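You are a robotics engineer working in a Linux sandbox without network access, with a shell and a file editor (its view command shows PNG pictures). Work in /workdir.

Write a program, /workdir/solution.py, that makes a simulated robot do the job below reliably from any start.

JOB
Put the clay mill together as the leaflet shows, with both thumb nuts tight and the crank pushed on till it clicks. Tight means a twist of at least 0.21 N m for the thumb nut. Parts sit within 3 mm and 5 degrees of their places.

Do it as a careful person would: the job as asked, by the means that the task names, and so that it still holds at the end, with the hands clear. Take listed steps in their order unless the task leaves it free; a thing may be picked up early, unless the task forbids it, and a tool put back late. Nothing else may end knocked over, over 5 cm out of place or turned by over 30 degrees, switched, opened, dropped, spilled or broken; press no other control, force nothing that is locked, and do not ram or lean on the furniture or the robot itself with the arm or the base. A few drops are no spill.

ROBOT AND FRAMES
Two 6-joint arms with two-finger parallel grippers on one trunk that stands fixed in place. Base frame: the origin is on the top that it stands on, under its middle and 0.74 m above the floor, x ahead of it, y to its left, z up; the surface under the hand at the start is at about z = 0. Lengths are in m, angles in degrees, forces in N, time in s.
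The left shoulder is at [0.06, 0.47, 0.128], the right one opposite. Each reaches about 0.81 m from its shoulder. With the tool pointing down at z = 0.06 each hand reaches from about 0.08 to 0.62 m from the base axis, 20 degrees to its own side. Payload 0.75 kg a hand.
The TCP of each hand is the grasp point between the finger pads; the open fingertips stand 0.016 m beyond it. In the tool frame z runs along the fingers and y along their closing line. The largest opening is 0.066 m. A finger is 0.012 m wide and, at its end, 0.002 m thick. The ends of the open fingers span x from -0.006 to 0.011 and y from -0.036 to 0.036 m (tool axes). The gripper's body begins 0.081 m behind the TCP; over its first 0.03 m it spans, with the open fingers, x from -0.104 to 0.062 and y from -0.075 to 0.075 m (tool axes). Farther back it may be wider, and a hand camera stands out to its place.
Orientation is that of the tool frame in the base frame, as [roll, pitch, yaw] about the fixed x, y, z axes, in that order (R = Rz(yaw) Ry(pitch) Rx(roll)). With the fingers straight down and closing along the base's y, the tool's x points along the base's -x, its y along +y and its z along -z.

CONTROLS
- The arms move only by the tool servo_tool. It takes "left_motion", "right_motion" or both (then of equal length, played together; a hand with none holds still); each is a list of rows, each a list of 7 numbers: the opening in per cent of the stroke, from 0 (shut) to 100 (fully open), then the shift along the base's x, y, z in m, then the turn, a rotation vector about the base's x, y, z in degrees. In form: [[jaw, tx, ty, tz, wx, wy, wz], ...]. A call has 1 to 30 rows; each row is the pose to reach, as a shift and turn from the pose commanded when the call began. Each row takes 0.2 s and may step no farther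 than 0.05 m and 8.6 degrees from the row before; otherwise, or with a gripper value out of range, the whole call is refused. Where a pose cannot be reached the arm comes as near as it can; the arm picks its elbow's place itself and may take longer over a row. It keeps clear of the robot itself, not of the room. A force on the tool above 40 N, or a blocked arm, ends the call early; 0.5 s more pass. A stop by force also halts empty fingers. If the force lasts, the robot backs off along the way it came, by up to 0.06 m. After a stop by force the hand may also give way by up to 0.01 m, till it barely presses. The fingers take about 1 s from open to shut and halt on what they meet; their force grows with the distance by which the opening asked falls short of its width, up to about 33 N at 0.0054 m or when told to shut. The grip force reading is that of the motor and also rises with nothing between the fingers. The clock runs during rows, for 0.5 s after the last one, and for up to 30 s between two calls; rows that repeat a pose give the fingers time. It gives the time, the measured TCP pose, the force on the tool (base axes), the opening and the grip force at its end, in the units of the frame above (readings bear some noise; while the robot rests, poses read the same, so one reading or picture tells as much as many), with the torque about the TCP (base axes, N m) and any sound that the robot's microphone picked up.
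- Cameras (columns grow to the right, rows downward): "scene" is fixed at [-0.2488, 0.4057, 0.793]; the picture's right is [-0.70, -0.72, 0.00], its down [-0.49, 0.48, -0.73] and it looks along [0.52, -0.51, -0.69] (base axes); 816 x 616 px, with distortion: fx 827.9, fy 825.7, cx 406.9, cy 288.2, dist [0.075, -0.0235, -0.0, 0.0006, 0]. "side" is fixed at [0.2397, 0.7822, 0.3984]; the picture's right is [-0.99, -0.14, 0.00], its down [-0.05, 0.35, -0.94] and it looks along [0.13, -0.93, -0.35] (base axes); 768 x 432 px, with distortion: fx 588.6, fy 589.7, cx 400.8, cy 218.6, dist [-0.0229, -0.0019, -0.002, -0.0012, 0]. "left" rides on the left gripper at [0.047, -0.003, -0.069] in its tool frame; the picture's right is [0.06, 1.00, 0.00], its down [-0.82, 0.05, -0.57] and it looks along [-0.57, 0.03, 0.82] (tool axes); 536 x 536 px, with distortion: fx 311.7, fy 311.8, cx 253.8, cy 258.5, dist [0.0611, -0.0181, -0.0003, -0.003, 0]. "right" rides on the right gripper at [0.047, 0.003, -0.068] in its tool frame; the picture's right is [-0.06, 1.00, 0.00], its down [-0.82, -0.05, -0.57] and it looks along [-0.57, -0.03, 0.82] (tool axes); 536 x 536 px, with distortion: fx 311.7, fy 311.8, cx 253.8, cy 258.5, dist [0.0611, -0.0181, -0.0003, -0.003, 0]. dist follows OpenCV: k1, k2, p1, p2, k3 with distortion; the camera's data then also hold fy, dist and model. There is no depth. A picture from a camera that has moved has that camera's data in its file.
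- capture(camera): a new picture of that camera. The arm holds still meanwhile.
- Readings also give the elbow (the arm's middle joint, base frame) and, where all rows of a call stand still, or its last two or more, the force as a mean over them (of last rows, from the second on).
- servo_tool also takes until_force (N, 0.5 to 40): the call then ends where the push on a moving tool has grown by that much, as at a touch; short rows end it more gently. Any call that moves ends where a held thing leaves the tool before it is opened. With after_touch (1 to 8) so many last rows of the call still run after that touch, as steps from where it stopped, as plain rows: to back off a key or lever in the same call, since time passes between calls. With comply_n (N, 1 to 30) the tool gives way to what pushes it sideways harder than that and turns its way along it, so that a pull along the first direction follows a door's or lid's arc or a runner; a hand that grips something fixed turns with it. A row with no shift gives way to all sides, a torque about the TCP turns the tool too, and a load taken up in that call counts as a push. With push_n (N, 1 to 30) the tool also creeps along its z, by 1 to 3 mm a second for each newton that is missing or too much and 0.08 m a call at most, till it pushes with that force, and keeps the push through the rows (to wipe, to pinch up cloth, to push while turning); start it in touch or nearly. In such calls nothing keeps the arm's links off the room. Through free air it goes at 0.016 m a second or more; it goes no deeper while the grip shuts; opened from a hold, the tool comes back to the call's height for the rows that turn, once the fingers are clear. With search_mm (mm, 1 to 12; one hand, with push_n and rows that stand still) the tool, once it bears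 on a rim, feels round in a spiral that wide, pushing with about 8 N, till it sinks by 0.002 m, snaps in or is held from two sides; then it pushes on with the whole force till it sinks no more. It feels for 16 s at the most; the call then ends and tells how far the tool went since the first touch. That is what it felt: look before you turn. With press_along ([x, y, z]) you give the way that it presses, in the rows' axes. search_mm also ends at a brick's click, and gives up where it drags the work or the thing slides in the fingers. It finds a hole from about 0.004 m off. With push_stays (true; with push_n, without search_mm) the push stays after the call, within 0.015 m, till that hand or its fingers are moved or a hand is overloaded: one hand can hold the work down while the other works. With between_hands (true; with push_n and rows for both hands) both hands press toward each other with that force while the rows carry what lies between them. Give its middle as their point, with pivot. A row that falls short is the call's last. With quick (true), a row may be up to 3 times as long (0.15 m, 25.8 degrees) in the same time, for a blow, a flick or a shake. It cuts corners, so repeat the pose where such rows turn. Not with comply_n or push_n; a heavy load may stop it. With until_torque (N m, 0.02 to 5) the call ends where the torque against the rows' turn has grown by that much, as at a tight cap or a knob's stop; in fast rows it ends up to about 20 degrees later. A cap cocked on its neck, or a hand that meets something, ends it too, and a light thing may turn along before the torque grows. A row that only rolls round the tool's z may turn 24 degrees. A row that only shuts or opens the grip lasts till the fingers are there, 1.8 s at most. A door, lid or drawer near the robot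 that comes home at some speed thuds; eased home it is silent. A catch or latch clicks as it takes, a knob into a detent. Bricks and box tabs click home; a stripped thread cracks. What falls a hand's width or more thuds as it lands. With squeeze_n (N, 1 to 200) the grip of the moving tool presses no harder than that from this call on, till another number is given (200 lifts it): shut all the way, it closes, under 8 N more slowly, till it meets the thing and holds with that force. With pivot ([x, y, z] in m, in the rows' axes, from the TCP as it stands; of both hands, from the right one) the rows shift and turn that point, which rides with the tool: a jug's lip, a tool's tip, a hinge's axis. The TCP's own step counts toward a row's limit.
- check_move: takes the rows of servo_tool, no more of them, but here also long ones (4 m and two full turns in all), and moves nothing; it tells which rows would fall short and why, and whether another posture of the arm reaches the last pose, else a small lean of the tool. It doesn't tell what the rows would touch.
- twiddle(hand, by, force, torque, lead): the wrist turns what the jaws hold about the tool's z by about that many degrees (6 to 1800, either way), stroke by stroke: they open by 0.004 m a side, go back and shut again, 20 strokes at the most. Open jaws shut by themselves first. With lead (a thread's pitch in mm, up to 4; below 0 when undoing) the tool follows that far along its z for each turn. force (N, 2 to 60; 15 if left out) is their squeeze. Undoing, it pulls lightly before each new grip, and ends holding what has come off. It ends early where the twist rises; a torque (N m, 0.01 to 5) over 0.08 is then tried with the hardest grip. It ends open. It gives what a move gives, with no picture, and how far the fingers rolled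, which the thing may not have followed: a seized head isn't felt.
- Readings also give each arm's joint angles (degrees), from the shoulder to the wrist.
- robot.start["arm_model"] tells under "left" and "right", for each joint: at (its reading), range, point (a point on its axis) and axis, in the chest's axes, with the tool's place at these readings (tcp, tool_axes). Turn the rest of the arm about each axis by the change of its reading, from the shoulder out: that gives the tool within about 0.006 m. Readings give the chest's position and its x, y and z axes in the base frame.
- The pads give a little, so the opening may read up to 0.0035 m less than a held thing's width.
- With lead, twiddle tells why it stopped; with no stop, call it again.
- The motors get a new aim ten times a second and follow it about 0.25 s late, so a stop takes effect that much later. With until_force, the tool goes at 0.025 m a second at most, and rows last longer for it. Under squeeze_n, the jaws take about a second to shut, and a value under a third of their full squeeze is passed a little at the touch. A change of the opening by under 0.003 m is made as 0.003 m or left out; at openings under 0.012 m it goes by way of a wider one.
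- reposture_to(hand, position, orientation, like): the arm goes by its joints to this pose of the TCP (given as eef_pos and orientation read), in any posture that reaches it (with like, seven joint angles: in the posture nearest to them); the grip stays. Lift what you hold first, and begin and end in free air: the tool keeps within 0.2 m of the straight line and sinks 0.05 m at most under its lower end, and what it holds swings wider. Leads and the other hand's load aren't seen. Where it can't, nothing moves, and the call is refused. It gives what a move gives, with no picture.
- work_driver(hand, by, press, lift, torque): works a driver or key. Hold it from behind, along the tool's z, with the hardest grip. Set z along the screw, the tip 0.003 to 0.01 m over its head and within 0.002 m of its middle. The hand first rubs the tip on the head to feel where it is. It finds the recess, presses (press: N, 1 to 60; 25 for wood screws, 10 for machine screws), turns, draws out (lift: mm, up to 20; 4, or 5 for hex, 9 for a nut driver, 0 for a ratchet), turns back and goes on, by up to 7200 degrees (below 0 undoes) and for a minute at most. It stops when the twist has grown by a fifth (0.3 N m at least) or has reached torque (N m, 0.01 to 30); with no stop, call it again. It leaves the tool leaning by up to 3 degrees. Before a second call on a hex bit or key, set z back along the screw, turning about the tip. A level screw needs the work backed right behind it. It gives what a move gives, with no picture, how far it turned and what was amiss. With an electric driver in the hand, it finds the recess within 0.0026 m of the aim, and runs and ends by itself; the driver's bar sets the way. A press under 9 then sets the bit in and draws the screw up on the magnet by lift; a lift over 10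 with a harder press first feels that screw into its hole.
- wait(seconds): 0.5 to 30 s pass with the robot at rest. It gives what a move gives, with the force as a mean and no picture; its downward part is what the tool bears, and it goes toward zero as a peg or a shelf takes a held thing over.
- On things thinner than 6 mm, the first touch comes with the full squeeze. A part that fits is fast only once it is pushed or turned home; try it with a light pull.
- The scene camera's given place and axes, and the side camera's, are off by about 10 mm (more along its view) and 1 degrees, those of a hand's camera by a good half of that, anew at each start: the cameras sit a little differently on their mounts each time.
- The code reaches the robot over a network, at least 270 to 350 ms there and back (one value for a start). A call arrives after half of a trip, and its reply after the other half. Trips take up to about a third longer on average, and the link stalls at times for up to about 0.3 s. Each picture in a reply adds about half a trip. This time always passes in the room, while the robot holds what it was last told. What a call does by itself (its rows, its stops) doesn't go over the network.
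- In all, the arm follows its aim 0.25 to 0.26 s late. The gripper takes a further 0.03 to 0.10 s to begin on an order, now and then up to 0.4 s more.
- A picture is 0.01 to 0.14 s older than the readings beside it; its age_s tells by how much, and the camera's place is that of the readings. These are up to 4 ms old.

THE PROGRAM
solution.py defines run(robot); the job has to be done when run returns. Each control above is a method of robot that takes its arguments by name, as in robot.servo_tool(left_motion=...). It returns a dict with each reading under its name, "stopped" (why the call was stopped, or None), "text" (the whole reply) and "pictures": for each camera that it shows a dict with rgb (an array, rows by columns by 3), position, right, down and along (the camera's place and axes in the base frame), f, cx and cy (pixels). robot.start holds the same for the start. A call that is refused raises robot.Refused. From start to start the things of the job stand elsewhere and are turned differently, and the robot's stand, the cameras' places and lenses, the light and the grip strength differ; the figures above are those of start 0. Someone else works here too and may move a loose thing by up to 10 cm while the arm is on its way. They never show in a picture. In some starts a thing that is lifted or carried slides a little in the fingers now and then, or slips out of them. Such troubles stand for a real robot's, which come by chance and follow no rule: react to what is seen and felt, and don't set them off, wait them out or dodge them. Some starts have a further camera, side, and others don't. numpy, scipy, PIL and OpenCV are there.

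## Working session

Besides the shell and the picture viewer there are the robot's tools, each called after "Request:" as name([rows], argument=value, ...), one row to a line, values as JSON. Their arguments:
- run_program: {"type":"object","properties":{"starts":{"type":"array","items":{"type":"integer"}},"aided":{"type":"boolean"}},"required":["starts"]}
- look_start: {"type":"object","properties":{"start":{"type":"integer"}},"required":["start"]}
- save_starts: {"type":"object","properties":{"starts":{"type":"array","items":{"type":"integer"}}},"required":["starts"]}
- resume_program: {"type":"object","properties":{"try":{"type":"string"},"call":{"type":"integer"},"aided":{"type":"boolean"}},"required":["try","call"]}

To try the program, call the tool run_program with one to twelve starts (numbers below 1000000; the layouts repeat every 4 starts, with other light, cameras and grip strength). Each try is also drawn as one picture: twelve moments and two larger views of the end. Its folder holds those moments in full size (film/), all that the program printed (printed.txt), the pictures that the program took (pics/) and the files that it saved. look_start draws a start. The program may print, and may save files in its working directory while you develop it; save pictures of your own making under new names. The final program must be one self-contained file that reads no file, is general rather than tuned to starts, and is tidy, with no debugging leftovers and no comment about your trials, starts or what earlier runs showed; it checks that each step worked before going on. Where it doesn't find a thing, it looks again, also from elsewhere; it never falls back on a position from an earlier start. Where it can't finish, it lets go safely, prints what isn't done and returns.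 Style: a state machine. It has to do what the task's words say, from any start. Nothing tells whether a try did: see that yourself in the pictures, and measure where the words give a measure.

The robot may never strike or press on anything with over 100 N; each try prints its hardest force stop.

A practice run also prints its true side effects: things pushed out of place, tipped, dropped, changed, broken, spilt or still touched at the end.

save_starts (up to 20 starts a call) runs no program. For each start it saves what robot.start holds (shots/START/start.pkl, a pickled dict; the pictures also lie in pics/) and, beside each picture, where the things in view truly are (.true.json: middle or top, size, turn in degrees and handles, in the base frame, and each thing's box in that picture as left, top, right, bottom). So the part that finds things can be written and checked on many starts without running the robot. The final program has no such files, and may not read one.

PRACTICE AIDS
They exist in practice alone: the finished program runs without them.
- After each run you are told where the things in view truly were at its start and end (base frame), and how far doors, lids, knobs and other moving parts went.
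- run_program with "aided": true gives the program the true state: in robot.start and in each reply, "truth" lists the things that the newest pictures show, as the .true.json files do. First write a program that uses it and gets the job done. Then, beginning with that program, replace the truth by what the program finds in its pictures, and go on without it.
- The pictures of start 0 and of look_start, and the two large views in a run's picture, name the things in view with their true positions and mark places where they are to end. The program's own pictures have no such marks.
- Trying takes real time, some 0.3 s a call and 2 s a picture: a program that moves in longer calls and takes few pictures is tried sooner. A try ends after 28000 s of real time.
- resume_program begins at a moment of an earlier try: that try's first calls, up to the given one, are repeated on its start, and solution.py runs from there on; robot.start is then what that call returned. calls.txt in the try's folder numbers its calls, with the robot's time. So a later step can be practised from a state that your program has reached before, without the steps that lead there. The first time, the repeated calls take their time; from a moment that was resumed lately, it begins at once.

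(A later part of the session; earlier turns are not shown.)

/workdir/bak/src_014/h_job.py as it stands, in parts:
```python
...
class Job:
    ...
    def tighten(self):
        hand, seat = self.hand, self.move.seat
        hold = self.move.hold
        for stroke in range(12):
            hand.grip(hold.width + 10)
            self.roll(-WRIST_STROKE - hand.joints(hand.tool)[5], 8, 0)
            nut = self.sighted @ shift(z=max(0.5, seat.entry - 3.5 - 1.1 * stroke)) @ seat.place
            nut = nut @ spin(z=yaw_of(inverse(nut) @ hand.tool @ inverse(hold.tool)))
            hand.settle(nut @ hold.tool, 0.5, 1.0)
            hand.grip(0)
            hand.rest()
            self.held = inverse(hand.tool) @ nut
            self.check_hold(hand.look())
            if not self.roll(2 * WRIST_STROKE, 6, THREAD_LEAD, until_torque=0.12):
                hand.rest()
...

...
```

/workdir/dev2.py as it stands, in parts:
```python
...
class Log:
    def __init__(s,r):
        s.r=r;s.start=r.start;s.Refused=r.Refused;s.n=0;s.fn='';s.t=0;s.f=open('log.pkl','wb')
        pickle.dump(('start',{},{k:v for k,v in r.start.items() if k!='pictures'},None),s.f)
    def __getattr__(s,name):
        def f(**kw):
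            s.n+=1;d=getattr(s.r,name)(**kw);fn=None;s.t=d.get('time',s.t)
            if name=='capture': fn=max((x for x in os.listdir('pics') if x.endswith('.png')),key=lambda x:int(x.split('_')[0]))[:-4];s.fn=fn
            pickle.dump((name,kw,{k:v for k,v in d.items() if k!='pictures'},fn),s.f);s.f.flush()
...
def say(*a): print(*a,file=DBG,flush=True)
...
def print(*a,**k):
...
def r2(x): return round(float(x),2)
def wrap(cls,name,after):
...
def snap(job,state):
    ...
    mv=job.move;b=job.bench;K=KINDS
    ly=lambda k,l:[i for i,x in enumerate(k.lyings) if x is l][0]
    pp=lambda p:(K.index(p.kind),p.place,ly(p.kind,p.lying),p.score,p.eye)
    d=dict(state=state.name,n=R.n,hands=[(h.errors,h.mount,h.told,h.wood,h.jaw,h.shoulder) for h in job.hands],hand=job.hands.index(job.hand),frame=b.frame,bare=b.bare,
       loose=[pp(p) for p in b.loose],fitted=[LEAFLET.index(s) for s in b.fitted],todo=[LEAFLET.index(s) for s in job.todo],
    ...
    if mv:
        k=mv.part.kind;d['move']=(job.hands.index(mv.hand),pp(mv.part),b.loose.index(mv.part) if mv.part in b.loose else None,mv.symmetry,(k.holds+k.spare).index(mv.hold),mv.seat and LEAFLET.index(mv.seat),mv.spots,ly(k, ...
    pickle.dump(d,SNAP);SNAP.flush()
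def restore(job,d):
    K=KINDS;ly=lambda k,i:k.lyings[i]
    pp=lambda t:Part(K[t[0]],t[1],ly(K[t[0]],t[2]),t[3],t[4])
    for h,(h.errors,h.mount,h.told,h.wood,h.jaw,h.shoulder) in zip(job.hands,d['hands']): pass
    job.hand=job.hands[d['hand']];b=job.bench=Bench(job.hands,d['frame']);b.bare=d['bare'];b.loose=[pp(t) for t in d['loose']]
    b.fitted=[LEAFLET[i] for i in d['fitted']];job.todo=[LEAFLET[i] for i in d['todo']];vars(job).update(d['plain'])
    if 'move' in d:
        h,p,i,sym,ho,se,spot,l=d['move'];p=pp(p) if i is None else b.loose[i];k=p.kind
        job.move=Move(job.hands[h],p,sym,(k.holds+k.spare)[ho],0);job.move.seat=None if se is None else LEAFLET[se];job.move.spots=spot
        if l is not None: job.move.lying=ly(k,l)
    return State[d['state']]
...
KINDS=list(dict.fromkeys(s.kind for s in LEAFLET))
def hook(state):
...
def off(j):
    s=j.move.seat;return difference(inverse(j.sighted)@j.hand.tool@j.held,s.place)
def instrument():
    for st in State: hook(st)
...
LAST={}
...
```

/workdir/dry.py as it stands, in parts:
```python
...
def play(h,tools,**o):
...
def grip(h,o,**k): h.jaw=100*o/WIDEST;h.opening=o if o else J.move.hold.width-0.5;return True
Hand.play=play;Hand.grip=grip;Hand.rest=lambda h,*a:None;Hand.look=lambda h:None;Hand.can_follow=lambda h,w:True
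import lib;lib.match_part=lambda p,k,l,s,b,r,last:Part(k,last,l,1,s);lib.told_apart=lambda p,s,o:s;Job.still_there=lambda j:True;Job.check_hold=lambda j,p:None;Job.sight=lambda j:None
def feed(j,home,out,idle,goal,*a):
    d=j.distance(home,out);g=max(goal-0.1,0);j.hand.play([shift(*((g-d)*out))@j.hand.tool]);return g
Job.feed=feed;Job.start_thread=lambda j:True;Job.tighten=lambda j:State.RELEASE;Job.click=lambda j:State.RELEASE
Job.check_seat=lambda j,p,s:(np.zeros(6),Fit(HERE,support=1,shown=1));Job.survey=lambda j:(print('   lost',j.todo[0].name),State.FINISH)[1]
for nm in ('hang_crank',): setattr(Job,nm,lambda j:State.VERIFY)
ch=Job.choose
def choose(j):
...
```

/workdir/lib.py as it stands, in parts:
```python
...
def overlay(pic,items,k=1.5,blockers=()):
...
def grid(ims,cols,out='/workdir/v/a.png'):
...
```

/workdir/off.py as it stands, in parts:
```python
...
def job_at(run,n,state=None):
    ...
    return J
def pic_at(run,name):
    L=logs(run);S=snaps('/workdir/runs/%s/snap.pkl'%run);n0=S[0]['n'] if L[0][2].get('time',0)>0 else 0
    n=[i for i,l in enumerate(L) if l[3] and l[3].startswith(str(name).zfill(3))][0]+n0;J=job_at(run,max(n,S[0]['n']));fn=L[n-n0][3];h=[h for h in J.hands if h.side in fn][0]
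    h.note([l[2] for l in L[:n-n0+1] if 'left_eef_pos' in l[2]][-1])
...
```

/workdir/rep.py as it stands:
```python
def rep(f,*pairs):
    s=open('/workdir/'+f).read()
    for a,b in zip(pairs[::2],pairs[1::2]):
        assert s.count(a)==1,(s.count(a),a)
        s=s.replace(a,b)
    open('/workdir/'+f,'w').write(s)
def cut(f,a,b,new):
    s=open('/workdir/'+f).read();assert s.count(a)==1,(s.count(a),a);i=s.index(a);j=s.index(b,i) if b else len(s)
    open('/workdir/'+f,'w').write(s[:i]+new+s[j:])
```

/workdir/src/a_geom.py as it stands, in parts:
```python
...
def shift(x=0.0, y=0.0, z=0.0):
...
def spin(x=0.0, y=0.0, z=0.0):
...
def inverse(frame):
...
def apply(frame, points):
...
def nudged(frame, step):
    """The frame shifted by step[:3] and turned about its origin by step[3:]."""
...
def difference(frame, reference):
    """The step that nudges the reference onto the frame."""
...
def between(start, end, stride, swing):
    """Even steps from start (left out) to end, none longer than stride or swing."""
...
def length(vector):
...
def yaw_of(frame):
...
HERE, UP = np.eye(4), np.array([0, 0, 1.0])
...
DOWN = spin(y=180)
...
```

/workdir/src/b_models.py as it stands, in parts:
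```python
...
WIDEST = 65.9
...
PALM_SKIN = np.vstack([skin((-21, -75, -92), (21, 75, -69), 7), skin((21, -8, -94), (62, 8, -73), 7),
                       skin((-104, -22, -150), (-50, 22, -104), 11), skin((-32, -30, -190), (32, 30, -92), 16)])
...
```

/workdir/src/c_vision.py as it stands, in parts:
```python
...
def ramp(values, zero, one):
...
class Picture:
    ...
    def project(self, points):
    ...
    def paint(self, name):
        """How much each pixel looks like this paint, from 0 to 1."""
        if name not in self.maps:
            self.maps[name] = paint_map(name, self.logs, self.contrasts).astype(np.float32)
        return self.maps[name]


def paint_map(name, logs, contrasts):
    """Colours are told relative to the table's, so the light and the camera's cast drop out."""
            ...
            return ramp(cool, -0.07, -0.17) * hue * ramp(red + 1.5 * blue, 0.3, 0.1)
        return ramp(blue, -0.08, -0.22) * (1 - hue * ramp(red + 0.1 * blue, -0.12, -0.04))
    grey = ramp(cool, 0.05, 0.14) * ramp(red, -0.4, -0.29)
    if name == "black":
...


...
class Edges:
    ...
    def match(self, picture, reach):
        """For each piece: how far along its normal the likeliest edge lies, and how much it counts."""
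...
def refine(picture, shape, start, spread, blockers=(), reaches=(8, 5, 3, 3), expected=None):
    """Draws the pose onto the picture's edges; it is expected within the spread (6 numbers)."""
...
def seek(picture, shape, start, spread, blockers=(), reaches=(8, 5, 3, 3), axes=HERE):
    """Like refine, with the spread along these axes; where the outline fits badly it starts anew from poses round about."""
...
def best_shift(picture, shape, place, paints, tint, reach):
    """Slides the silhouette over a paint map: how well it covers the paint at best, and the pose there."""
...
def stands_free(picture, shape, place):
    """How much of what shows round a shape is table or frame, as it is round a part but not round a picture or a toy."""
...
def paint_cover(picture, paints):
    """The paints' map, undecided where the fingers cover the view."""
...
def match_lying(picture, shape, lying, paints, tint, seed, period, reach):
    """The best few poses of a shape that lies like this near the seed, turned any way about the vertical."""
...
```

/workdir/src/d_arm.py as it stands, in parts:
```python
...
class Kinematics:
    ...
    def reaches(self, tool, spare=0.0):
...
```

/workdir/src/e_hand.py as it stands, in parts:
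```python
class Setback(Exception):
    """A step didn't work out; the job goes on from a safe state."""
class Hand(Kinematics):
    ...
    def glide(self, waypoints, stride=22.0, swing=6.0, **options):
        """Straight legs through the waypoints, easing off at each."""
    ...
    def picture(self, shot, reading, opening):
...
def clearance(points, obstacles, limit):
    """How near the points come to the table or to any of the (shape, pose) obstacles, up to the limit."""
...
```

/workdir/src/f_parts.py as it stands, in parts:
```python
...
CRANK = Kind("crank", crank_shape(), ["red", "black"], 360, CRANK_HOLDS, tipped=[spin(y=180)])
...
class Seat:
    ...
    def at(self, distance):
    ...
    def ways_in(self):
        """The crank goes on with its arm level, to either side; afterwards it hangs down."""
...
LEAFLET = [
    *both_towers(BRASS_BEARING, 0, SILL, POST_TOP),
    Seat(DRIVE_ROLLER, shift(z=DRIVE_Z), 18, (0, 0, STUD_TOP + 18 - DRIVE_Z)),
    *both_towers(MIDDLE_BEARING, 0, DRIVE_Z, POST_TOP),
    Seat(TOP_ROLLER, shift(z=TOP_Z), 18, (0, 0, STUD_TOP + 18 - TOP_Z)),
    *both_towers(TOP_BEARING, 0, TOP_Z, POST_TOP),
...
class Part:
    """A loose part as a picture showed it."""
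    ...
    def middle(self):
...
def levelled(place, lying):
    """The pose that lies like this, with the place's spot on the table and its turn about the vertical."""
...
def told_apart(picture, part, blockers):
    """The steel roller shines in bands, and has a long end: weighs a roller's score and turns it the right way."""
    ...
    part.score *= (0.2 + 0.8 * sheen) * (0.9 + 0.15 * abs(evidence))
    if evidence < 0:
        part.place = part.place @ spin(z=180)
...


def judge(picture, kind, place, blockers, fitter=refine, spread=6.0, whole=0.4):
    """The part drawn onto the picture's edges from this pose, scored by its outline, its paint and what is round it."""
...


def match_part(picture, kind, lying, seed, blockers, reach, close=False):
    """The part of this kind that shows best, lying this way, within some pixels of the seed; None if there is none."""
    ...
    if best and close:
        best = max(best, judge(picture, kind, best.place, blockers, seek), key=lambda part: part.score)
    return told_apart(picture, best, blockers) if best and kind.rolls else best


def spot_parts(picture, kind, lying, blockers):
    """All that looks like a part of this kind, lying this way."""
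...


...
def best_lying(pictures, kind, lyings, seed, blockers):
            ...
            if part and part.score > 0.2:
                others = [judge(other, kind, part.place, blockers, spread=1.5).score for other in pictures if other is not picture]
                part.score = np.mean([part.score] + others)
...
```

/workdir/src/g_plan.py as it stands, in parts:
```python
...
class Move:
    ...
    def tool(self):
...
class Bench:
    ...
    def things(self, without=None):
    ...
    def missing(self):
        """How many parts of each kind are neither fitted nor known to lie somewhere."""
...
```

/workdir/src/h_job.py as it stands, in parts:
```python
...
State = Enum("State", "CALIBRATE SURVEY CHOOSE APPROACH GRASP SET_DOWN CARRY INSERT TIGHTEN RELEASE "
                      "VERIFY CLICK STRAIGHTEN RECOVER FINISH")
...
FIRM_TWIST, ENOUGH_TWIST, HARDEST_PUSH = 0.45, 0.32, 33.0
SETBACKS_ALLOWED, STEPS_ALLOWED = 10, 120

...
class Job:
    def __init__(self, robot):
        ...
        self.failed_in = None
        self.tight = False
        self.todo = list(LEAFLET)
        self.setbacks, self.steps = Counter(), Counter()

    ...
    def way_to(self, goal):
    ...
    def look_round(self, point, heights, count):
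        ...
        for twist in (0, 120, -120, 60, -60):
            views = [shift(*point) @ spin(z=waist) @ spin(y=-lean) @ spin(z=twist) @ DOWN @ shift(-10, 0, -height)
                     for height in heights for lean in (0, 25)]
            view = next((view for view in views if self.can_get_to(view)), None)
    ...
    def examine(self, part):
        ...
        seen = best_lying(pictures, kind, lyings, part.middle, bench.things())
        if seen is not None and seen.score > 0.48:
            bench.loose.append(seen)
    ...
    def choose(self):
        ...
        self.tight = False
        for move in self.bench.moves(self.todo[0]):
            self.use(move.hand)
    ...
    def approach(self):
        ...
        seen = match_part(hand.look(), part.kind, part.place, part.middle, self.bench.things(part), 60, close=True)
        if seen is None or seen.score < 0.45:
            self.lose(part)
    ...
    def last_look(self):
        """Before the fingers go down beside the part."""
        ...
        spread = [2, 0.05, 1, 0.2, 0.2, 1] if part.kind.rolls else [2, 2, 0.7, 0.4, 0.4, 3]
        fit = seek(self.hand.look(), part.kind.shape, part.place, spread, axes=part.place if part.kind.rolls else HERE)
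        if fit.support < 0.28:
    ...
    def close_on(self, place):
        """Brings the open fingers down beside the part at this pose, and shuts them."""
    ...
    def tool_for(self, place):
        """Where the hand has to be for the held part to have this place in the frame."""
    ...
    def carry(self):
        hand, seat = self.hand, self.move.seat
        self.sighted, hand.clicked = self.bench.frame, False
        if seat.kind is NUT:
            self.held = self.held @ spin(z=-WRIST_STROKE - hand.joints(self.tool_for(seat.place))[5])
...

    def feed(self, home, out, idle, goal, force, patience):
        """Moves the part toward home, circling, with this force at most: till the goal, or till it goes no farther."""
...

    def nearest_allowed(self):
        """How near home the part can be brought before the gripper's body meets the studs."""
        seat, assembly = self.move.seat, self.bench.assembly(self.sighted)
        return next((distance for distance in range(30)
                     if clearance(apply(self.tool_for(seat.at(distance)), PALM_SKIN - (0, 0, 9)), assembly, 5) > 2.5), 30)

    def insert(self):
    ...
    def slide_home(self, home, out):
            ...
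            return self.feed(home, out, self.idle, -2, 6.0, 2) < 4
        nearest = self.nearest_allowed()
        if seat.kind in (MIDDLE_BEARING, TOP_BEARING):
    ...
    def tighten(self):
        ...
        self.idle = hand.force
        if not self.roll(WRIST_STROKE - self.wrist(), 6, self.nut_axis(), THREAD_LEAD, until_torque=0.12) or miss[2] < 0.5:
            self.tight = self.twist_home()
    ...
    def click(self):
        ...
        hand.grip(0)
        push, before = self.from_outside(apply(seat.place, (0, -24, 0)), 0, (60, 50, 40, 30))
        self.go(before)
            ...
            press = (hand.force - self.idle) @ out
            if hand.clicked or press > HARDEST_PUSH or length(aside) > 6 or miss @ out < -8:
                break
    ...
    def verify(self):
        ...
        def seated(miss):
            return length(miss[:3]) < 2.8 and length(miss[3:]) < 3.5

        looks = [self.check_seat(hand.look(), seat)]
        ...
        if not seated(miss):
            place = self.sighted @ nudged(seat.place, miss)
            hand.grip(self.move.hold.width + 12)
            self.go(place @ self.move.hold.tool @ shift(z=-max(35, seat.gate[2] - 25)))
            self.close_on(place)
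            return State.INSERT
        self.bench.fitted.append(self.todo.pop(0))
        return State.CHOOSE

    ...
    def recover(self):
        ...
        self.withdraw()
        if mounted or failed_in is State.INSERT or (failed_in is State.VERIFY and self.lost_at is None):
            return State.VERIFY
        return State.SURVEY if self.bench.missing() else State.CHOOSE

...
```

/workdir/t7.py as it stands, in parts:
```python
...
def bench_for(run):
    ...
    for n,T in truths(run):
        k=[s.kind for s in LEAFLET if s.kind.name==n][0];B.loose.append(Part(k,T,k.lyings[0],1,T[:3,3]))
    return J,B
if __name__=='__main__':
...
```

```bash
cd /workdir; python - <<'E'
from rep import *
rep('src/h_job.py','''until_torque=0.12) or miss[2] < 0.5:''','''until_torque=0.12):''',
'SETBACKS_ALLOWED, STEPS_ALLOWED = 10, 120','SETBACKS_ALLOWED, STEPS_ALLOWED = 12, 100',
'''@ DOWN @ shift(-10, 0, -height)
''','''@ DOWN @ shift(0.3 * height - 26, 0, -height)
''',
'apply(seat.place, (0, -24, 0)), 0,','apply(seat.place, (4.5, -26.5, 0)), 0,','miss @ out < -8','miss @ out > 8',
'''    def nearest_allowed(self):
        """How near home the part can be brought before the gripper's body meets the studs."""
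        seat, assembly = self.move.seat, self.bench.assembly(self.sighted)
        return next((distance for distance in range(30)
                     if clearance(apply(self.tool_for(seat.at(distance)), PALM_SKIN - (0, 0, 9)), assembly, 5) > 2.5), 30)
''','''    def nearest_allowed(self, held):
        """How near home a part so held can be brought before the gripper's body meets the studs."""
        palm, assembly = apply(inverse(held), PALM_SKIN - (0, 0, 9)), self.bench.assembly(HERE)
        return next((distance for distance in range(30) if clearance(apply(self.move.seat.at(distance), palm), assembly, 5) > 2.5), 30)
''','nearest = self.nearest_allowed()','nearest = self.nearest_allowed(self.held)',
'''            return length(miss[:3]) < 2.8 and length(miss[3:]) < 3.5
''','''            return abs(miss[4]) < 3 if seat.kind is CRANK else miss[2] < 2.7 and length(miss[3:]) < 3.5
''','''            place = self.sighted @ nudged(seat.place, miss)
            hand.grip(self.move.hold.width + 12)
            self.go(place @ self.move.hold.tool @ shift(z=-max(35, seat.gate[2] - 25)))
            self.close_on(place)
            return State.INSERT
        self.bench.fitted.append(self.todo.pop(0))
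''','''            hold = self.move.hold
            place = self.sighted @ seat.at(max(miss[2], self.nearest_allowed(inverse(hold.tool))))
            hand.grip(hold.width + 12)
            self.go(place @ hold.tool @ shift(z=-max(35, seat.gate[2] - 25)))
            self.close_on(place)
            return State.INSERT
        self.bench.fitted.append(self.todo.pop(0))
        self.lost_at = None
''','''        if mounted or failed_in is State.INSERT or (failed_in is State.VERIFY and self.lost_at is None):
            return State.VERIFY
''','''        over_seat = dropped and move.seat and length(self.lost_at[:2] - (self.bench.frame @ move.seat.place @ move.hold.tool)[:2, 3]) < 45
        if mounted or over_seat or (failed_in is State.VERIFY and self.lost_at is None):
            return State.VERIFY
''','''        self.sighted, hand.clicked = self.bench.frame, False
''','''        self.sighted, self.tight, hand.clicked = self.bench.frame, False, False
''','''        self.tight = False
        for move in self.bench''','''        for move in self.bench''')
rep('src/f_parts.py','''        best = max(best, judge(picture, kind, best.place, blockers, seek), key=lambda part: part.score)
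''','''        best = max(best, judge(picture, kind, best.place, blockers, seek), key=lambda part: part.score)
        if kind.rolls and best.place[:3, 1] @ lying[:3, 1] < 0:
            best.place = best.place @ spin(z=180)
''','    if evidence < 0:','    if evidence < -0.1:')
rep('dev2.py','''    ly=lambda k,l:[i for i,x in enumerate(k.lyings) if x is l][0]
    pp=lambda p:(K.index(p.kind),p.place,ly(p.kind,p.lying),p.score,p.eye)''','''    pp=lambda p:(K.index(p.kind),p.place,0,p.score,p.eye)''',
'frame=b.frame,bare=b.bare,','frame=b.frame,bare=b.bare,rests=b.rests,clicked=job.hand.clicked,',
'mv.seat and LEAFLET.index(mv.seat),mv.spots,ly(k,mv.lying))','mv.seat and (LEAFLET.index(mv.seat) if mv.seat in LEAFLET else 13),mv.spots,0)',
'''    K=KINDS;ly=lambda k,i:k.lyings[i]
    pp=lambda t:Part(K[t[0]],t[1],ly(K[t[0]],t[2]),t[3],t[4])''','''    K=KINDS
    pp=lambda t:Part(K[t[0]],t[1],t[3],t[4])''',
"vars(job).update(d['plain'])","vars(job).update(d['plain']);b.rests=d.get('rests',[]);job.hand.clicked=d.get('clicked',False)",
"job.move.seat=None if se is None else LEAFLET[se];job.move.spots=spot\n        if l is not None: job.move.lying=ly(k,l)","job.move.seat=None if se is None else LEAFLET[se].ways_in()[ho if se==13 else 0];job.move.spots=spot")
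cut('dev2.py',"def instrument():","LAST={}",'''def desc(p): return '%s %s %d %.2f%s'%(p.kind.name[:8],p.middle.round(),yaw_of(p.place),p.score,'' if p.place[2,2]>.9 else ' UP%s'%p.place[2,:3].round())
def instrument():
    for st in State: hook(st)
    wrap(Job,'calibrate',lambda j,o,t,*a:say('  stock %.0fs'%t,j.bench.frame[:2,3],r2(yaw_of(j.bench.frame)),'missing',[k.name for k in j.bench.missing()],'; '.join(map(desc,j.bench.loose))))
    wrap(Job,'examine',lambda j,o,t,p:say('  examine %.0fs'%t,R.fn,desc(p),'->',LAST['lying'] and desc(LAST['lying'])))
    wrap(Job,'choose',lambda j,o,t:o is State.APPROACH and say('  chose %.1fs'%t,j.move.hand.side,j.move.part.middle.round(),'ease',r2(j.move.ease),'lean',r2(np.degrees(np.arccos(-j.move.tool[2,2].clip(-1,1)))),'yaw',round(yaw_of(j.move.tool@DOWN)),'w',j.move.hold.width,'spot',[(x[:2,3].round(),x[2,:3].round(1)) for x in j.move.spots[:1]]))
    wrap(Job,'approach',lambda j,o,t:say('  again',R.fn,o.name,j.move.part.middle,r2(yaw_of(j.move.part.place)),'score',LAST.get('score')))
    wrap(Job,'last_look',lambda j,o,t:say('  there',R.fn,j.move.part.middle,r2(yaw_of(j.move.part.place)),'support',LAST.get('seek')))
    wrap(Job,'check_hold',lambda j,o,t,*a:say('  hold',R.fn,r2(o.support),r2(o.shown),'open',r2(j.hand.opening),difference(j.held,inverse(j.move.hold.tool))))
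    wrap(Job,'sight_frame',lambda j,o,t,*a:say('  sight',r2(o.support),r2(o.shown),'frame',difference(j.sighted@j.move.seat.place,j.bench.frame@j.move.seat.place),*(() if j.held is None else ('off',off(j)))))
    wrap(Job,'line_up',lambda j,o,t,x:say('  lined',x,off(j),j.hand.force))
    wrap(Job,'feed',lambda j,o,t,home,out,idle,goal,force,p:say('  feed to',r2(goal),'->',r2(o),'n',R.n,difference(j.hand.tool@j.held,home),'F',j.hand.force-idle))
    wrap(Job,'check_seat',lambda j,o,t,*a:say('  seat',R.fn,o[0],r2(o[1].support),r2(o[1].shown)))
    wrap(Job,'roll',lambda j,o,t,a,*b,**k:abs(a)>4 and say('  roll',round(a),o,'j6',r2(j.wrist()),j.held is not None and off(j)[:3],j.hand.force,j.hand.twist,r2(j.hand.opening)))
    wrap(Job,'twist_home',lambda j,o,t:say('  twist',o,R.twists[-16:]))
    wrap(Job,'click',lambda j,o,t:say('  clicked'))
    def keep(name,key,f):
        g=globals()[name]
        def h(*a,**k):
            o=g(*a,**k);LAST[key]=f(o);return o
        globals()[name]=h
    keep('seek','seek',lambda o:r2(o.support));keep('match_part','score',lambda o:o and r2(o.score));keep('best_lying','lying',lambda o:o)
    go=Job.go
    def dropping(j,goal):
        key=14-len(j.todo)
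        if j.held is not None and DROPS.get(key):
            share,tilt=DROPS[key].pop(0);h=j.hand;w=j.way_to(goal);tools=[t for a,b in zip([h.tool]+w,w) for t in between(a,b,22,6)]
            if share>=0:
                h.play(tools[:max(1,int(share*len(tools)))])
                if tilt: h.glide([h.tool@spin(y=tilt)] if h.reaches(h.tool@spin(y=tilt)) else [h.tool@spin(y=-tilt)])
                h.grip(WIDEST);h.grip(0);say('  DEV DROP',h.tool[:3,3]);raise Setback('dev drop')
        return go(j,goal)
    Job.go=dropping
DROPS={}
''')
rep('dev2.py',"s.n=0;s.fn=''","s.n=0;s.twists=[];s.fn=''","            if name=='capture':","            if name=='wait': s.twists.append(max(d['left_wrist_torque'][2],d['right_wrist_torque'][2]))\n            if name=='capture':")
rep('t7.py','Part(k,T,k.lyings[0],1,T[:3,3]))\n    return','Part(k,T,1,T[:3,3]))\n    return')
cut('dry.py','import lib;lib.match','def feed',"import lib;lib.match_part=lambda p,k,l,s,b,r,close:Part(k,l,1,s);Job.last_look=lambda j:True;Job.check_hold=lambda j,p:None;Job.sight=lambda j:None\n")
rep('dry.py',"Job.tighten=lambda j:State.RELEASE;Job.click=lambda j:State.RELEASE","\ndef tighten(j): j.tight=True;return State.RELEASE\nJob.tighten=tighten\nclick=Job.click\ndef click_(j): j.hand.clicked=True;click(j);return j.straighten()\nJob.click=click_",
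"for nm in ('hang_crank',): setattr(Job,nm,lambda j:State.VERIFY)\n","")
E
export OPENBLAS_NUM_THREADS=1; ./mk.sh; time python dry.py 0 2 9 3
```

```text
The clay mill is put together.
0 22 37s r r*[120, -120] r r l[140, -40] r r*[120, -160] r r l[140, -40] r l[140, -40] r r l*[140, -40] r l[140, -20] r l*[140, 20] r r r
The clay mill is put together.
2 19 25s l[140, 40] r l r l[140, -40] r l r l[140, -40] r l l[140, 40] r l l[140, 0] r l r r
The clay mill is put together.
9 20 26s l[140, 0] r l*[120, 160] l r l[140, -20] r l r l[140, -20] r l l[140, 40] r l l[140, 40] r l r r
The clay mill is put together.
3 18 24s r l r l[140, -40] r l r l[140, -40] r l l[140, 40] r l l[140, -20] r l r r
real	1m52.258s
user	1m50.125s
sys	0m0.522s
```

```bash
cd /workdir; export OPENBLAS_NUM_THREADS=1; cat > ev3.py <<'E'
from off import *
import re,sys
for run in sys.argv[1:]:
    A=[];V=[];H=[];T=[]
    for line in open('runs/%s/debug.txt'%run):
        m=re.match(r'  (again|seat|there) (\d+)_',line)
        if not m: continue
        J,h,p=pic_at(run,m[2]);J.hand=h;mv=J.move;k=mv.part.kind;nm=k.name[:2]+k.name.split()[-1][0]
        if m[1]=='again':
            if k.rolls: mv.part.place[2,3]=26
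            s=match_part(p,k,mv.part.place,mv.part.middle,J.bench.things(mv.part),60,close=True);A.append('%s%2.0f'%(nm,100*s.score if s else 0))
        elif m[1]=='there':
            if k.rolls and mv.part.place[2,3]<22: continue
            h.look=lambda:p;before=mv.part.place
            try: J.last_look();T.append('%s%.1f'%(nm,length(difference(mv.part.place,before)[:3])))
            except Setback: T.append(nm+'FAIL')
        else:
            seat=J.todo[0];miss,fit=J.check_seat(p,seat);o='%s%2.0f z%.1f'%(nm,100*fit.support,miss[2])
            i=LEAFLET.index(seat)
            nxt=[s for s in LEAFLET[i+1:] if s.place[1,3]==seat.place[1,3] or s.kind.rolls][:1]
            J.bench.fitted.append(seat)
            for s in nxt:
                miss,fit=J.check_seat(p,s);o+=' (no %s %2.0f z%.0f)'%(s.name[:2]+s.kind.name.split()[-1][0],100*fit.support,miss[2])
            V.append(o)
    print(run);print('  A',*A);print('  T',*T);print('  V',' | '.join(V),flush=True)
E
(python ev3.py 014_start1 014_start2 > /tmp/a.txt 2>&1 & python ev3.py 014_start3 014_start0 > /tmp/b.txt 2>&1; wait); cat /tmp/a.txt /tmp/b.txt
```

```text
014_start1
  A brb79 brb33 brb56 brb79 drr44 mib89 mib95 mib89 tor89 tob76 tob91 tob86 brb85 brb73 brb61
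  T brb0.2 brb0.3 brb0.3 brb0.3 drr0.5 mib0.1 mib0.3 mib0.3 tor0.0 tob0.2 tob0.1 tob0.2 brb0.1 brb1.6 brb0.2
  V brb 0 z0.0 (no drr  0 z0) | brb 0 z0.0 (no tor  0 z0) | drr 0 z0.0 (no tor  0 z0) | mib 0 z0.0 (no tor 26 z1) | mib28 z-0.4 (no feg 10 z-0) | tor 0 z0.0 (no brb  0 z0) | tob 0 z0.0 (no brb  0 z0) | tob 0 z0.0 (no thn  0 z0) | brb 0 z0.0 (no thn  0 z0)
014_start2
  A brb75 brb53 brb48 brb71 drr49 drr49 drr50 drr49 drr49 drr49 drr49 drr49 drr49 drr48 drr49 drr28 drr50 drr27 drr48 mib79 mib78 mib88 mib82 tor86 tob83 tob63 tob70 brb82 brb68 brb44 brb70 brb66 thn67 thn60 thn48 thn58 feg55 crc68 crc68 crc69 crc69 crc70 crc70 crc69 crc69 crc69 crc69 crc70 crc70 crc69 crc69 crc70 crc67 crc67 crc53
  T brb0.3 brb0.5 brb0.3 brb0.1 drr0.7 mib0.2 mib0.3 mib0.4 mib0.5 tor0.5 tob0.5 tob0.3 tob0.4 brb1.5 brb1.5 brb0.3 brb1.5 thn0.6 thn0.3 thn0.5 thn0.2 feg2.8 crc0.2 crc0.2 crc0.2 crc0.2 crc0.4 crc0.1 crc0.2 crc0.4 crc0.1
  V brb 0 z0.0 (no drr  0 z0) | brb 0 z0.0 (no tor  0 z0) | drr 8 z47.7 (no tor  0 z0) | mib 0 z0.0 (no tor 20 z-1) | mib26 z0.8 (no feg 10 z-1) | tor 0 z0.0 (no brb  0 z0) | tob 0 z0.0 (no brb  0 z0) | tob 0 z0.0 (no thn  0 z0) | brb 0 z0.0 (no thn  0 z0) | brb 0 z0.0 | thn 0 z0.0 | thn13 z11.3 | feg 0 z0.0
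014_start3
  A brb72 brb73 drr56 mib91 mib94 mib89 tor90 tob85 tob72 tob90 tob92 brb86 brb73 brb83 thn58 thn54 thn59 feg74
  T brb0.4 brb0.1 drr0.9 mib0.1 mib0.1 mib0.7 tor0.1 tob0.1 tob0.3 tob0.3 tob0.4 brb0.5 brb0.4 brb0.3 thn0.2 thn0.2 thn0.4 feg0.9
  V brb 0 z0.0 (no drr  9 z7) | brb 0 z0.0 (no tor  0 z0) | drr 0 z0.0 (no tor  0 z0) | mib 0 z0.0 (no tor 24 z-4) | mib23 z-5.3 (no feg 26 z12) | tor 0 z0.0 (no brb  0 z0) | tob 0 z0.0 (no brb  0 z0) | tob 0 z0.0 (no thn  0 z0) | brb 0 z0.0 (no thn  0 z0) | brb 0 z0.0 | thn 0 z0.0 | thn10 z8.3
014_start0
  A brb 0 brb73 brb44 brb47 brb68
  T brb0.2 brb0.7 brb0.1 brb0.1
  V brb 0 z0.0 (no drr  0 z0) | brb 0 z0.0 (no tor  0 z0)
```

```bash
cd /workdir; export OPENBLAS_NUM_THREADS=1; cat > t15.py <<'E'
from off import *
ims=[]
for run,idx in (('014_start1',(1,2,4)),('014_start2',(2,4,29,34)),('014_start0',(0,2))):
    import re
    L=[m[1] for m in (re.match(r'  again (\d+)_',l) for l in open('runs/%s/debug.txt'%run)) if m]
    for i in idx:
        J,h,p=pic_at(run,L[i]);mv=J.move;k=mv.part.kind
        if k.rolls: mv.part.place[2,3]=26
        s=match_part(p,k,mv.part.place,mv.part.middle,J.bench.things(mv.part),60,close=True)
        pl=s.place if s else mv.part.place
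        print(run,L[i],k.name,s and round(s.score,2),round(refine(p,k.shape,pl,[1]*6,(),(3,3)).support,2),round(best_shift(p,k.shape,pl,k.paints,paint_cover(p,k.paints),1)[0],2),round(stands_free(p,k.shape,pl),2))
        a=overlay(p,[(k.shape,pl)],0.62);m=np.dstack([p.paint('wood'),paint_cover(p,k.paints),0*p.paint('wood')])
        ims.append(np.vstack([a,cv2.rotate(cv2.resize((m*255).astype(np.uint8),a.shape[1::-1]),cv2.ROTATE_180)]))
grid(ims,5)
E
python t15.py
```

```text
014_start1 146 brass bearing 0.33 0.45 0.49 0.95
014_start1 195 brass bearing 0.56 0.7 0.85 0.65
014_start1 279 drive roller 0.44 0.36 0.82 0.9
014_start2 200 brass bearing 0.48 0.7 0.73 0.64
014_start2 280 drive roller 0.49 0.48 0.78 0.94
014_start2 938 bridge bar 0.44 0.55 0.58 0.78
014_start2 1195 thumb nut 0.48 0.75 0.56 0.96
014_start0 103 brass bearing None 0.0 -0.0 1.0
014_start0 185 brass bearing 0.44 0.52 0.62 0.76
```

View /workdir/v/a.png

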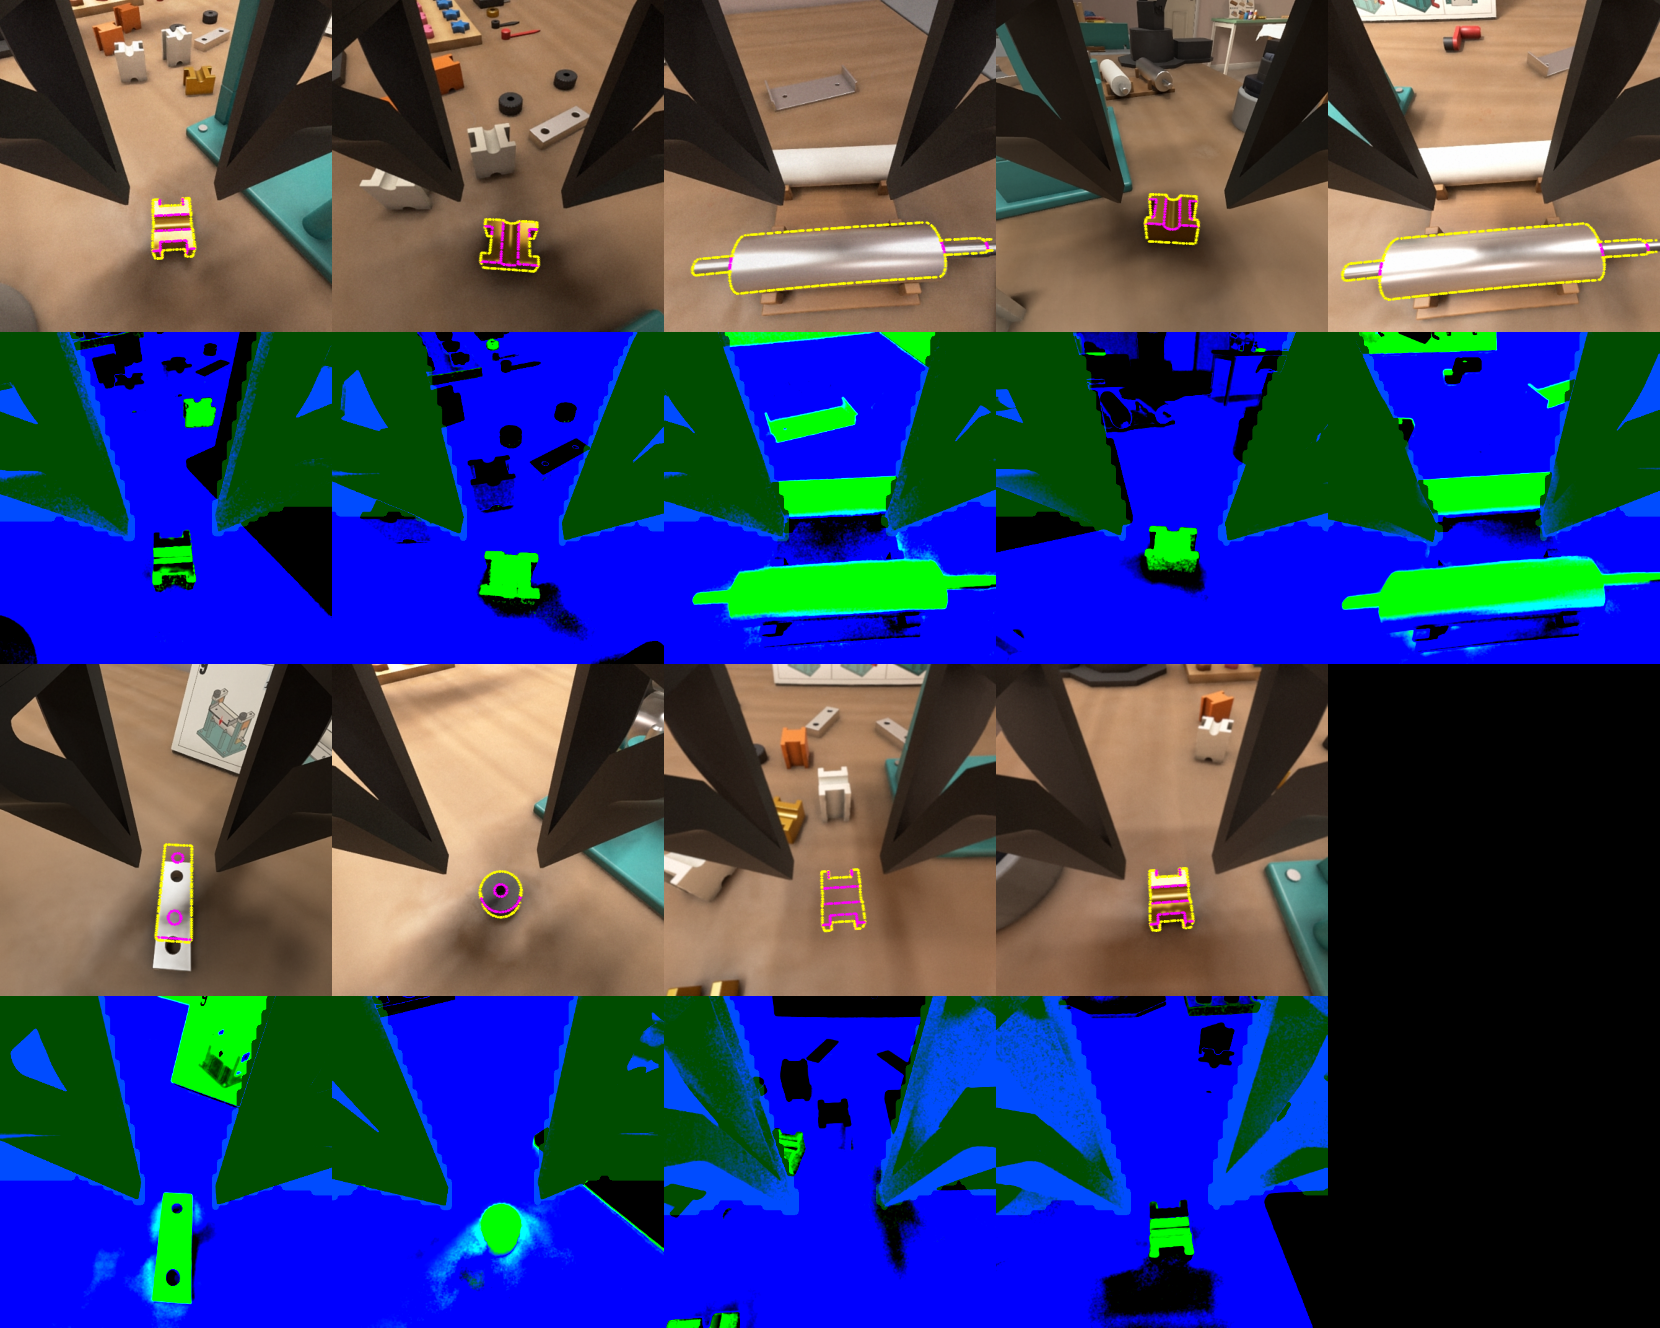

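```bash
cd /workdir; export OPENBLAS_NUM_THREADS=1; cat > t15.py <<'E'
from off import *
J,h,p=pic_at('014_start2',938);mv=J.move;k=mv.part.kind
print(mv.part.place[:3,3],yaw_of(mv.part.place),[(q.kind.name,q.middle.round()) for q in J.bench.loose])
tint=paint_cover(p,k.paints)
for cover,pl in match_lying(p,k.shape,mv.part.place,k.paints,tint,mv.part.middle,180,60):
    q=judge(p,k,pl,J.bench.things(mv.part));print(cover,pl[:3,3],yaw_of(pl),q.score,q.place[:3,3],yaw_of(q.place))
    for d in (-16,-12,-8,-4,4): q=judge(p,k,pl@shift(d),[]);print('   ',d,round(q.score,2),q.place[:3,3],yaw_of(q.place),refine(p,k.shape,q.place,[1]*6,(),(3,3)).support)
E
python t15.py
```

```text
[430.78  79.1   -0.88] 35.324998492008355 [('feed guide', array([ 440., -342.,    8.])), ('crank', array([ 502., -160.,   10.])), ('thumb nut', array([464., 202.,   7.])), ('thumb nut', array([361., 369.,   7.])), ('bridge bar', array([431.,  79.,   5.]))]
0.5823549628257751 [430.05  78.53  -0.88] 35.324998492008355 0.43517604739358023 [431.83  79.83  -0.88] 35.315555545121676
    -16 0.65 [419.6   71.24  -0.88] 34.91837657881588 0.880761439828118
    -12 0.65 [419.6   71.25  -0.88] 34.919642926195635 0.882133132211271
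    -8 0.44 [425.41  75.31  -0.88] 35.047833971802405 0.6044714376905784
    -4 0.43 [426.29  75.94  -0.88] 35.17578465862896 0.5974342525833415
    4 0.43 [432.56  80.38  -0.88] 35.403826100168615 0.5475870768572876
0.46323832869529724 [415.07  71.06  -0.88] 50.32499849200836 0.22304469658491524 [416.99  72.59  -0.88] 44.56597443049149
    -16 0.35 [406.3   61.96  -0.88] 34.785699103167445 0.6302808406680551
    -12 0.16 [406.3   61.54  -0.88] 41.08667890286088 0.18242598637224744
    -8 0.13 [411.9   66.83  -0.88] 45.04021995974004 0.10924048098436548
    -4 0.12 [411.92  66.73  -0.88] 45.86114008811561 0.10360854704208426
    4 0.24 [417.65  73.21  -0.88] 43.57375171315327 0.1956750351285584
0.4455842971801758 [418.31  78.25  -0.88] -159.67500150799165 0.16817456860523153 [416.64  77.63  -0.88] -161.9554856966133
    -16 0.13 [434.24  83.72  -0.88] -158.57400478118478 0.11476288393672848
    -12 0.15 [429.64  81.62  -0.88] -155.81225481756445 0.14352930262879746
    -8 0.12 [425.29  80.65  -0.88] -160.34832472084526 0.09256772340904311
    -4 0.13 [423.14  79.61  -0.88] -160.00737435125802 0.09318483504838258
    4 0.18 [415.98  77.22  -0.88] -162.12438757242074 0.15872787286559165
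```

```bash
cd /workdir; export OPENBLAS_NUM_THREADS=1; cat > t15.py <<'E'
from off import *
for run,n in (('014_start1',146),('014_start0',185)):
    J,h,p=pic_at(run,n);mv=J.move;k=mv.part.kind
    px=p.project(apply(mv.part.place,[(x,y,22) for x in (-15,-9,9,15) for y in (-11,0,11)])).round().astype(int)
    print(p.rgb[px[:,1],px[:,0]].round().tolist(),p.rgb[100,268])
E
python t15.py
```

```text
[[248.0, 244.0, 203.0], [146.0, 115.0, 92.0], [251.0, 243.0, 183.0], [248.0, 249.0, 219.0], [248.0, 241.0, 183.0], [252.0, 245.0, 194.0], [253.0, 245.0, 195.0], [254.0, 243.0, 172.0], [250.0, 242.0, 182.0], [182.0, 133.0, 40.0], [86.0, 50.0, 17.0], [250.0, 233.0, 149.0]] [102.61  78.49  60.43]
[[255.0, 254.0, 180.0], [132.0, 104.0, 83.0], [255.0, 255.0, 199.0], [254.0, 254.0, 208.0], [254.0, 255.0, 207.0], [255.0, 255.0, 218.0], [129.0, 89.0, 24.0], [133.0, 91.0, 24.0], [116.0, 76.0, 17.0], [96.0, 59.0, 11.0], [69.0, 37.0, 13.0], [123.0, 82.0, 19.0]] [80.95 52.12 33.87]
```

```bash
cd /workdir; export OPENBLAS_NUM_THREADS=1; python - <<'E'
from rep import *
rep('src/c_vision.py','paint_map(name, self.logs, self.contrasts)','paint_map(name, self.rgb, self.logs, self.contrasts)','def paint_map(name, logs, contrasts):','def paint_map(name, rgb, logs, contrasts):',
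'''        return ramp(blue, -0.08, -0.22) * (1 - hue * ramp(red + 0.1 * blue, -0.12, -0.04))
''','''        glare = ramp(rgb[..., 1], 215, 235) * ramp(rgb[..., 1] - rgb[..., 2], 22, 40) * ramp(rgb[..., 0] - rgb[..., 1], 24, 14)
        return np.maximum(ramp(blue, -0.08, -0.22) * (1 - hue * ramp(red + 0.1 * blue, -0.12, -0.04)), 0.8 * glare)
''')
cut('src/f_parts.py','def judge(','def spot_parts','''def judge(picture, kind, place, blockers, spread, close, thorough=False):
    """The part drawn onto the picture's edges from this pose, scored by its outline and paint; from afar, also by what is round it."""
    spread = [spread, spread, 0.3 if kind.rolls else 0.7, 0.4, 0.4, 1.6 * spread]
    reaches = (10, 6, 4, 3) if length(place[:3, 3] - picture.camera[:3, 3]) < 220 else (6, 4, 3, 3)
    if thorough:
        fit = seek(picture, kind.shape, place, spread, blockers, reaches, levelled(place, HERE))
    else:
        fit = refine(picture, kind.shape, place, spread, blockers, reaches)
    cover, _ = best_shift(picture, kind.shape, fit.place, kind.paints, paint_cover(picture, kind.paints), 1)
    score = np.sqrt(fit.support) * max(cover, 0) * ramp(fit.shown, 0.1, 0.4 if close else 0.7)
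    if not close:
        score *= 0.3 + 0.7 * ramp(stands_free(picture, kind.shape, fit.place), 0.4, 0.75)
    return Part(kind, levelled(fit.place, place), float(score), picture.camera[:3, 3])


def match_part(picture, kind, lying, seed, blockers, reach, close=False):
    """The part of this kind that shows best, lying this way, within some pixels of the seed; None if there is none."""
    tint = paint_cover(picture, kind.paints)
    matches = match_lying(picture, kind.shape, lying, kind.paints, tint, seed, kind.period if lying[2, 2] > 0.9 else 360, reach)
    if close:
        matches.append(best_shift(picture, kind.shape, lying, kind.paints, tint, 10))
    parts = [judge(picture, kind, place, blockers, 6.0, close) for cover, place in matches if cover > 0.2]
    best = max(parts, key=lambda part: part.score, default=None)
    if best and close:
        best = max(best, judge(picture, kind, best.place, blockers, 6.0, True, thorough=True), key=lambda part: part.score)
        if kind.rolls and best.place[:3, 1] @ lying[:3, 1] < 0:
            best.place = best.place @ spin(z=180)
    return told_apart(picture, best, blockers) if best and kind.rolls else best


''')
rep('src/f_parts.py','judge(other, kind, part.place, blockers, spread=1.5)','judge(other, kind, part.place, blockers, 1.5, True)')
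rep('src/h_job.py','seen.score < 0.45','seen.score < 0.28','seen.score > 0.48','seen.score > 0.4','axes=part.place if part.kind.rolls else HERE)','axes=levelled(part.place, HERE))')
rep('ev3.py',"J,h,p=pic_at(run,m[2]);","J,h,p=pic_at(run,m[2],{'again':'APPROACH','there':'GRASP','seat':'VERIFY'}[m[1]]);")
rep('off.py','def pic_at(run,name):','def pic_at(run,name,state=None):',"J=job_at(run,max(n,S[0]['n']))","J=job_at(run,max(n-1,S[0]['n']),state)")
E
(python ev3.py 014_start1 014_start2 > /tmp/a.txt 2>&1 & python ev3.py 014_start3 014_start0 > /tmp/b.txt 2>&1; wait); cat /tmp/a.txt /tmp/b.txt
```

```text
014_start1
  A brb79 brb60 brb71 brb79 drr53 mib89 mib95 mib89 tor89 tob76 tob91 tob86 brb85 brb73 brb61
  T brb0.2 brb0.3 brb0.3 brb0.3 drr0.5 mib0.1 mib0.3 mib0.3 tor0.0 tob0.2 tob0.1 tob0.2 brb0.1 brb1.6 brb0.2
  V brb73 z-1.8 (no drr  0 z0) | brb78 z-1.8 (no drr  0 z0) | drr77 z0.5 (no tor  0 z0) | mib78 z-0.5 (no tor 27 z1) | mib85 z-0.6 (no tor 29 z0) | tor82 z1.4 (no feg 14 z5) | tob97 z-0.6 (no brb 12 z6) | tob96 z-0.4 (no brb 10 z12) | brb95 z-1.4 (no thn 12 z-1)
014_start2
  A brb75 brb60 brb61 brb71 drr49 drr49 drr50 drr49 drr49 drr49 drr49 drr49 drr49 drr48 drr49 drr28 drr50 drr27 drr48 mib79 mib78 mib88 mib82 tor86 tob83 tob63 tob81 brb81 brb69 brb65 brb69 brb64 thn67 thn58 thn48 thn58 feg62 crc68 crc68 crc69 crc69 crc70 crc70 crc69 crc69 crc69 crc69 crc70 crc69 crc69 crc69 crc70 crc67 crc67 crc61
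  T brb0.3 brb0.6 brb0.3 brb0.1 drr0.7 mib0.2 mib0.3 mib0.4 mib0.5 tor0.5 tob0.5 tob0.3 tob0.4 brb1.5 brb1.5 brb0.3 brb1.5 thn0.6 thn0.3 thn0.5 thn0.2 feg2.9 crc0.2 crc0.2 crc0.2 crc0.2 crc0.4 crc0.1 crc0.2 crc0.4 crc0.1
  V brb91 z-1.8 (no drr  0 z0) | brb73 z-1.8 (no drr  0 z0) | drr89 z0.3 (no tor  0 z0) | mib74 z-0.1 (no tor 21 z-1) | mib85 z-1.4 (no tor 26 z1) | tor76 z0.9 (no feg 29 z1) | tob96 z-0.5 (no brb  9 z5) | tob98 z-0.4 (no brb 13 z12) | brb91 z-1.4 (no thn 13 z-2) | brb93 z-0.5 (no thn 25 z13) | thn78 z1.2 | thn87 z-0.6 | feg62 z7.0
014_start3
  A brb75 brb73 drr56 mib91 mib94 mib89 tor90 tob85 tob72 tob90 tob93 brb86 brb73 brb83 thn59 thn54 thn58 feg74
  T brb0.4 brb0.1 drr0.9 mib0.1 mib0.1 mib0.7 tor0.1 tob0.1 tob0.3 tob0.3 tob0.4 brb0.5 brb0.4 brb0.3 thn0.2 thn0.2 thn0.4 feg0.9
  V brb73 z-0.6 (no drr  9 z7) | brb73 z-0.9 (no drr  0 z0) | drr81 z0.4 (no tor  0 z0) | mib78 z0.1 (no tor 26 z-4) | mib81 z-1.2 (no tor 22 z-5) | tor75 z1.3 (no feg 30 z2) | tob96 z-0.1 (no brb  8 z6) | tob96 z-0.0 (no brb  9 z12) | brb94 z-1.5 (no thn  0 z0) | brb91 z-2.1 (no thn 16 z-3) | thn84 z1.0 | thn86 z0.9
014_start0
  A brb 0 brb73 brb64 brb70 brb71
  T brb0.2 brb0.7 brb0.1 brb0.1
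  V brb74 z-1.0 (no drr  0 z0) | brb77 z-0.9 (no drr  0 z0)
```

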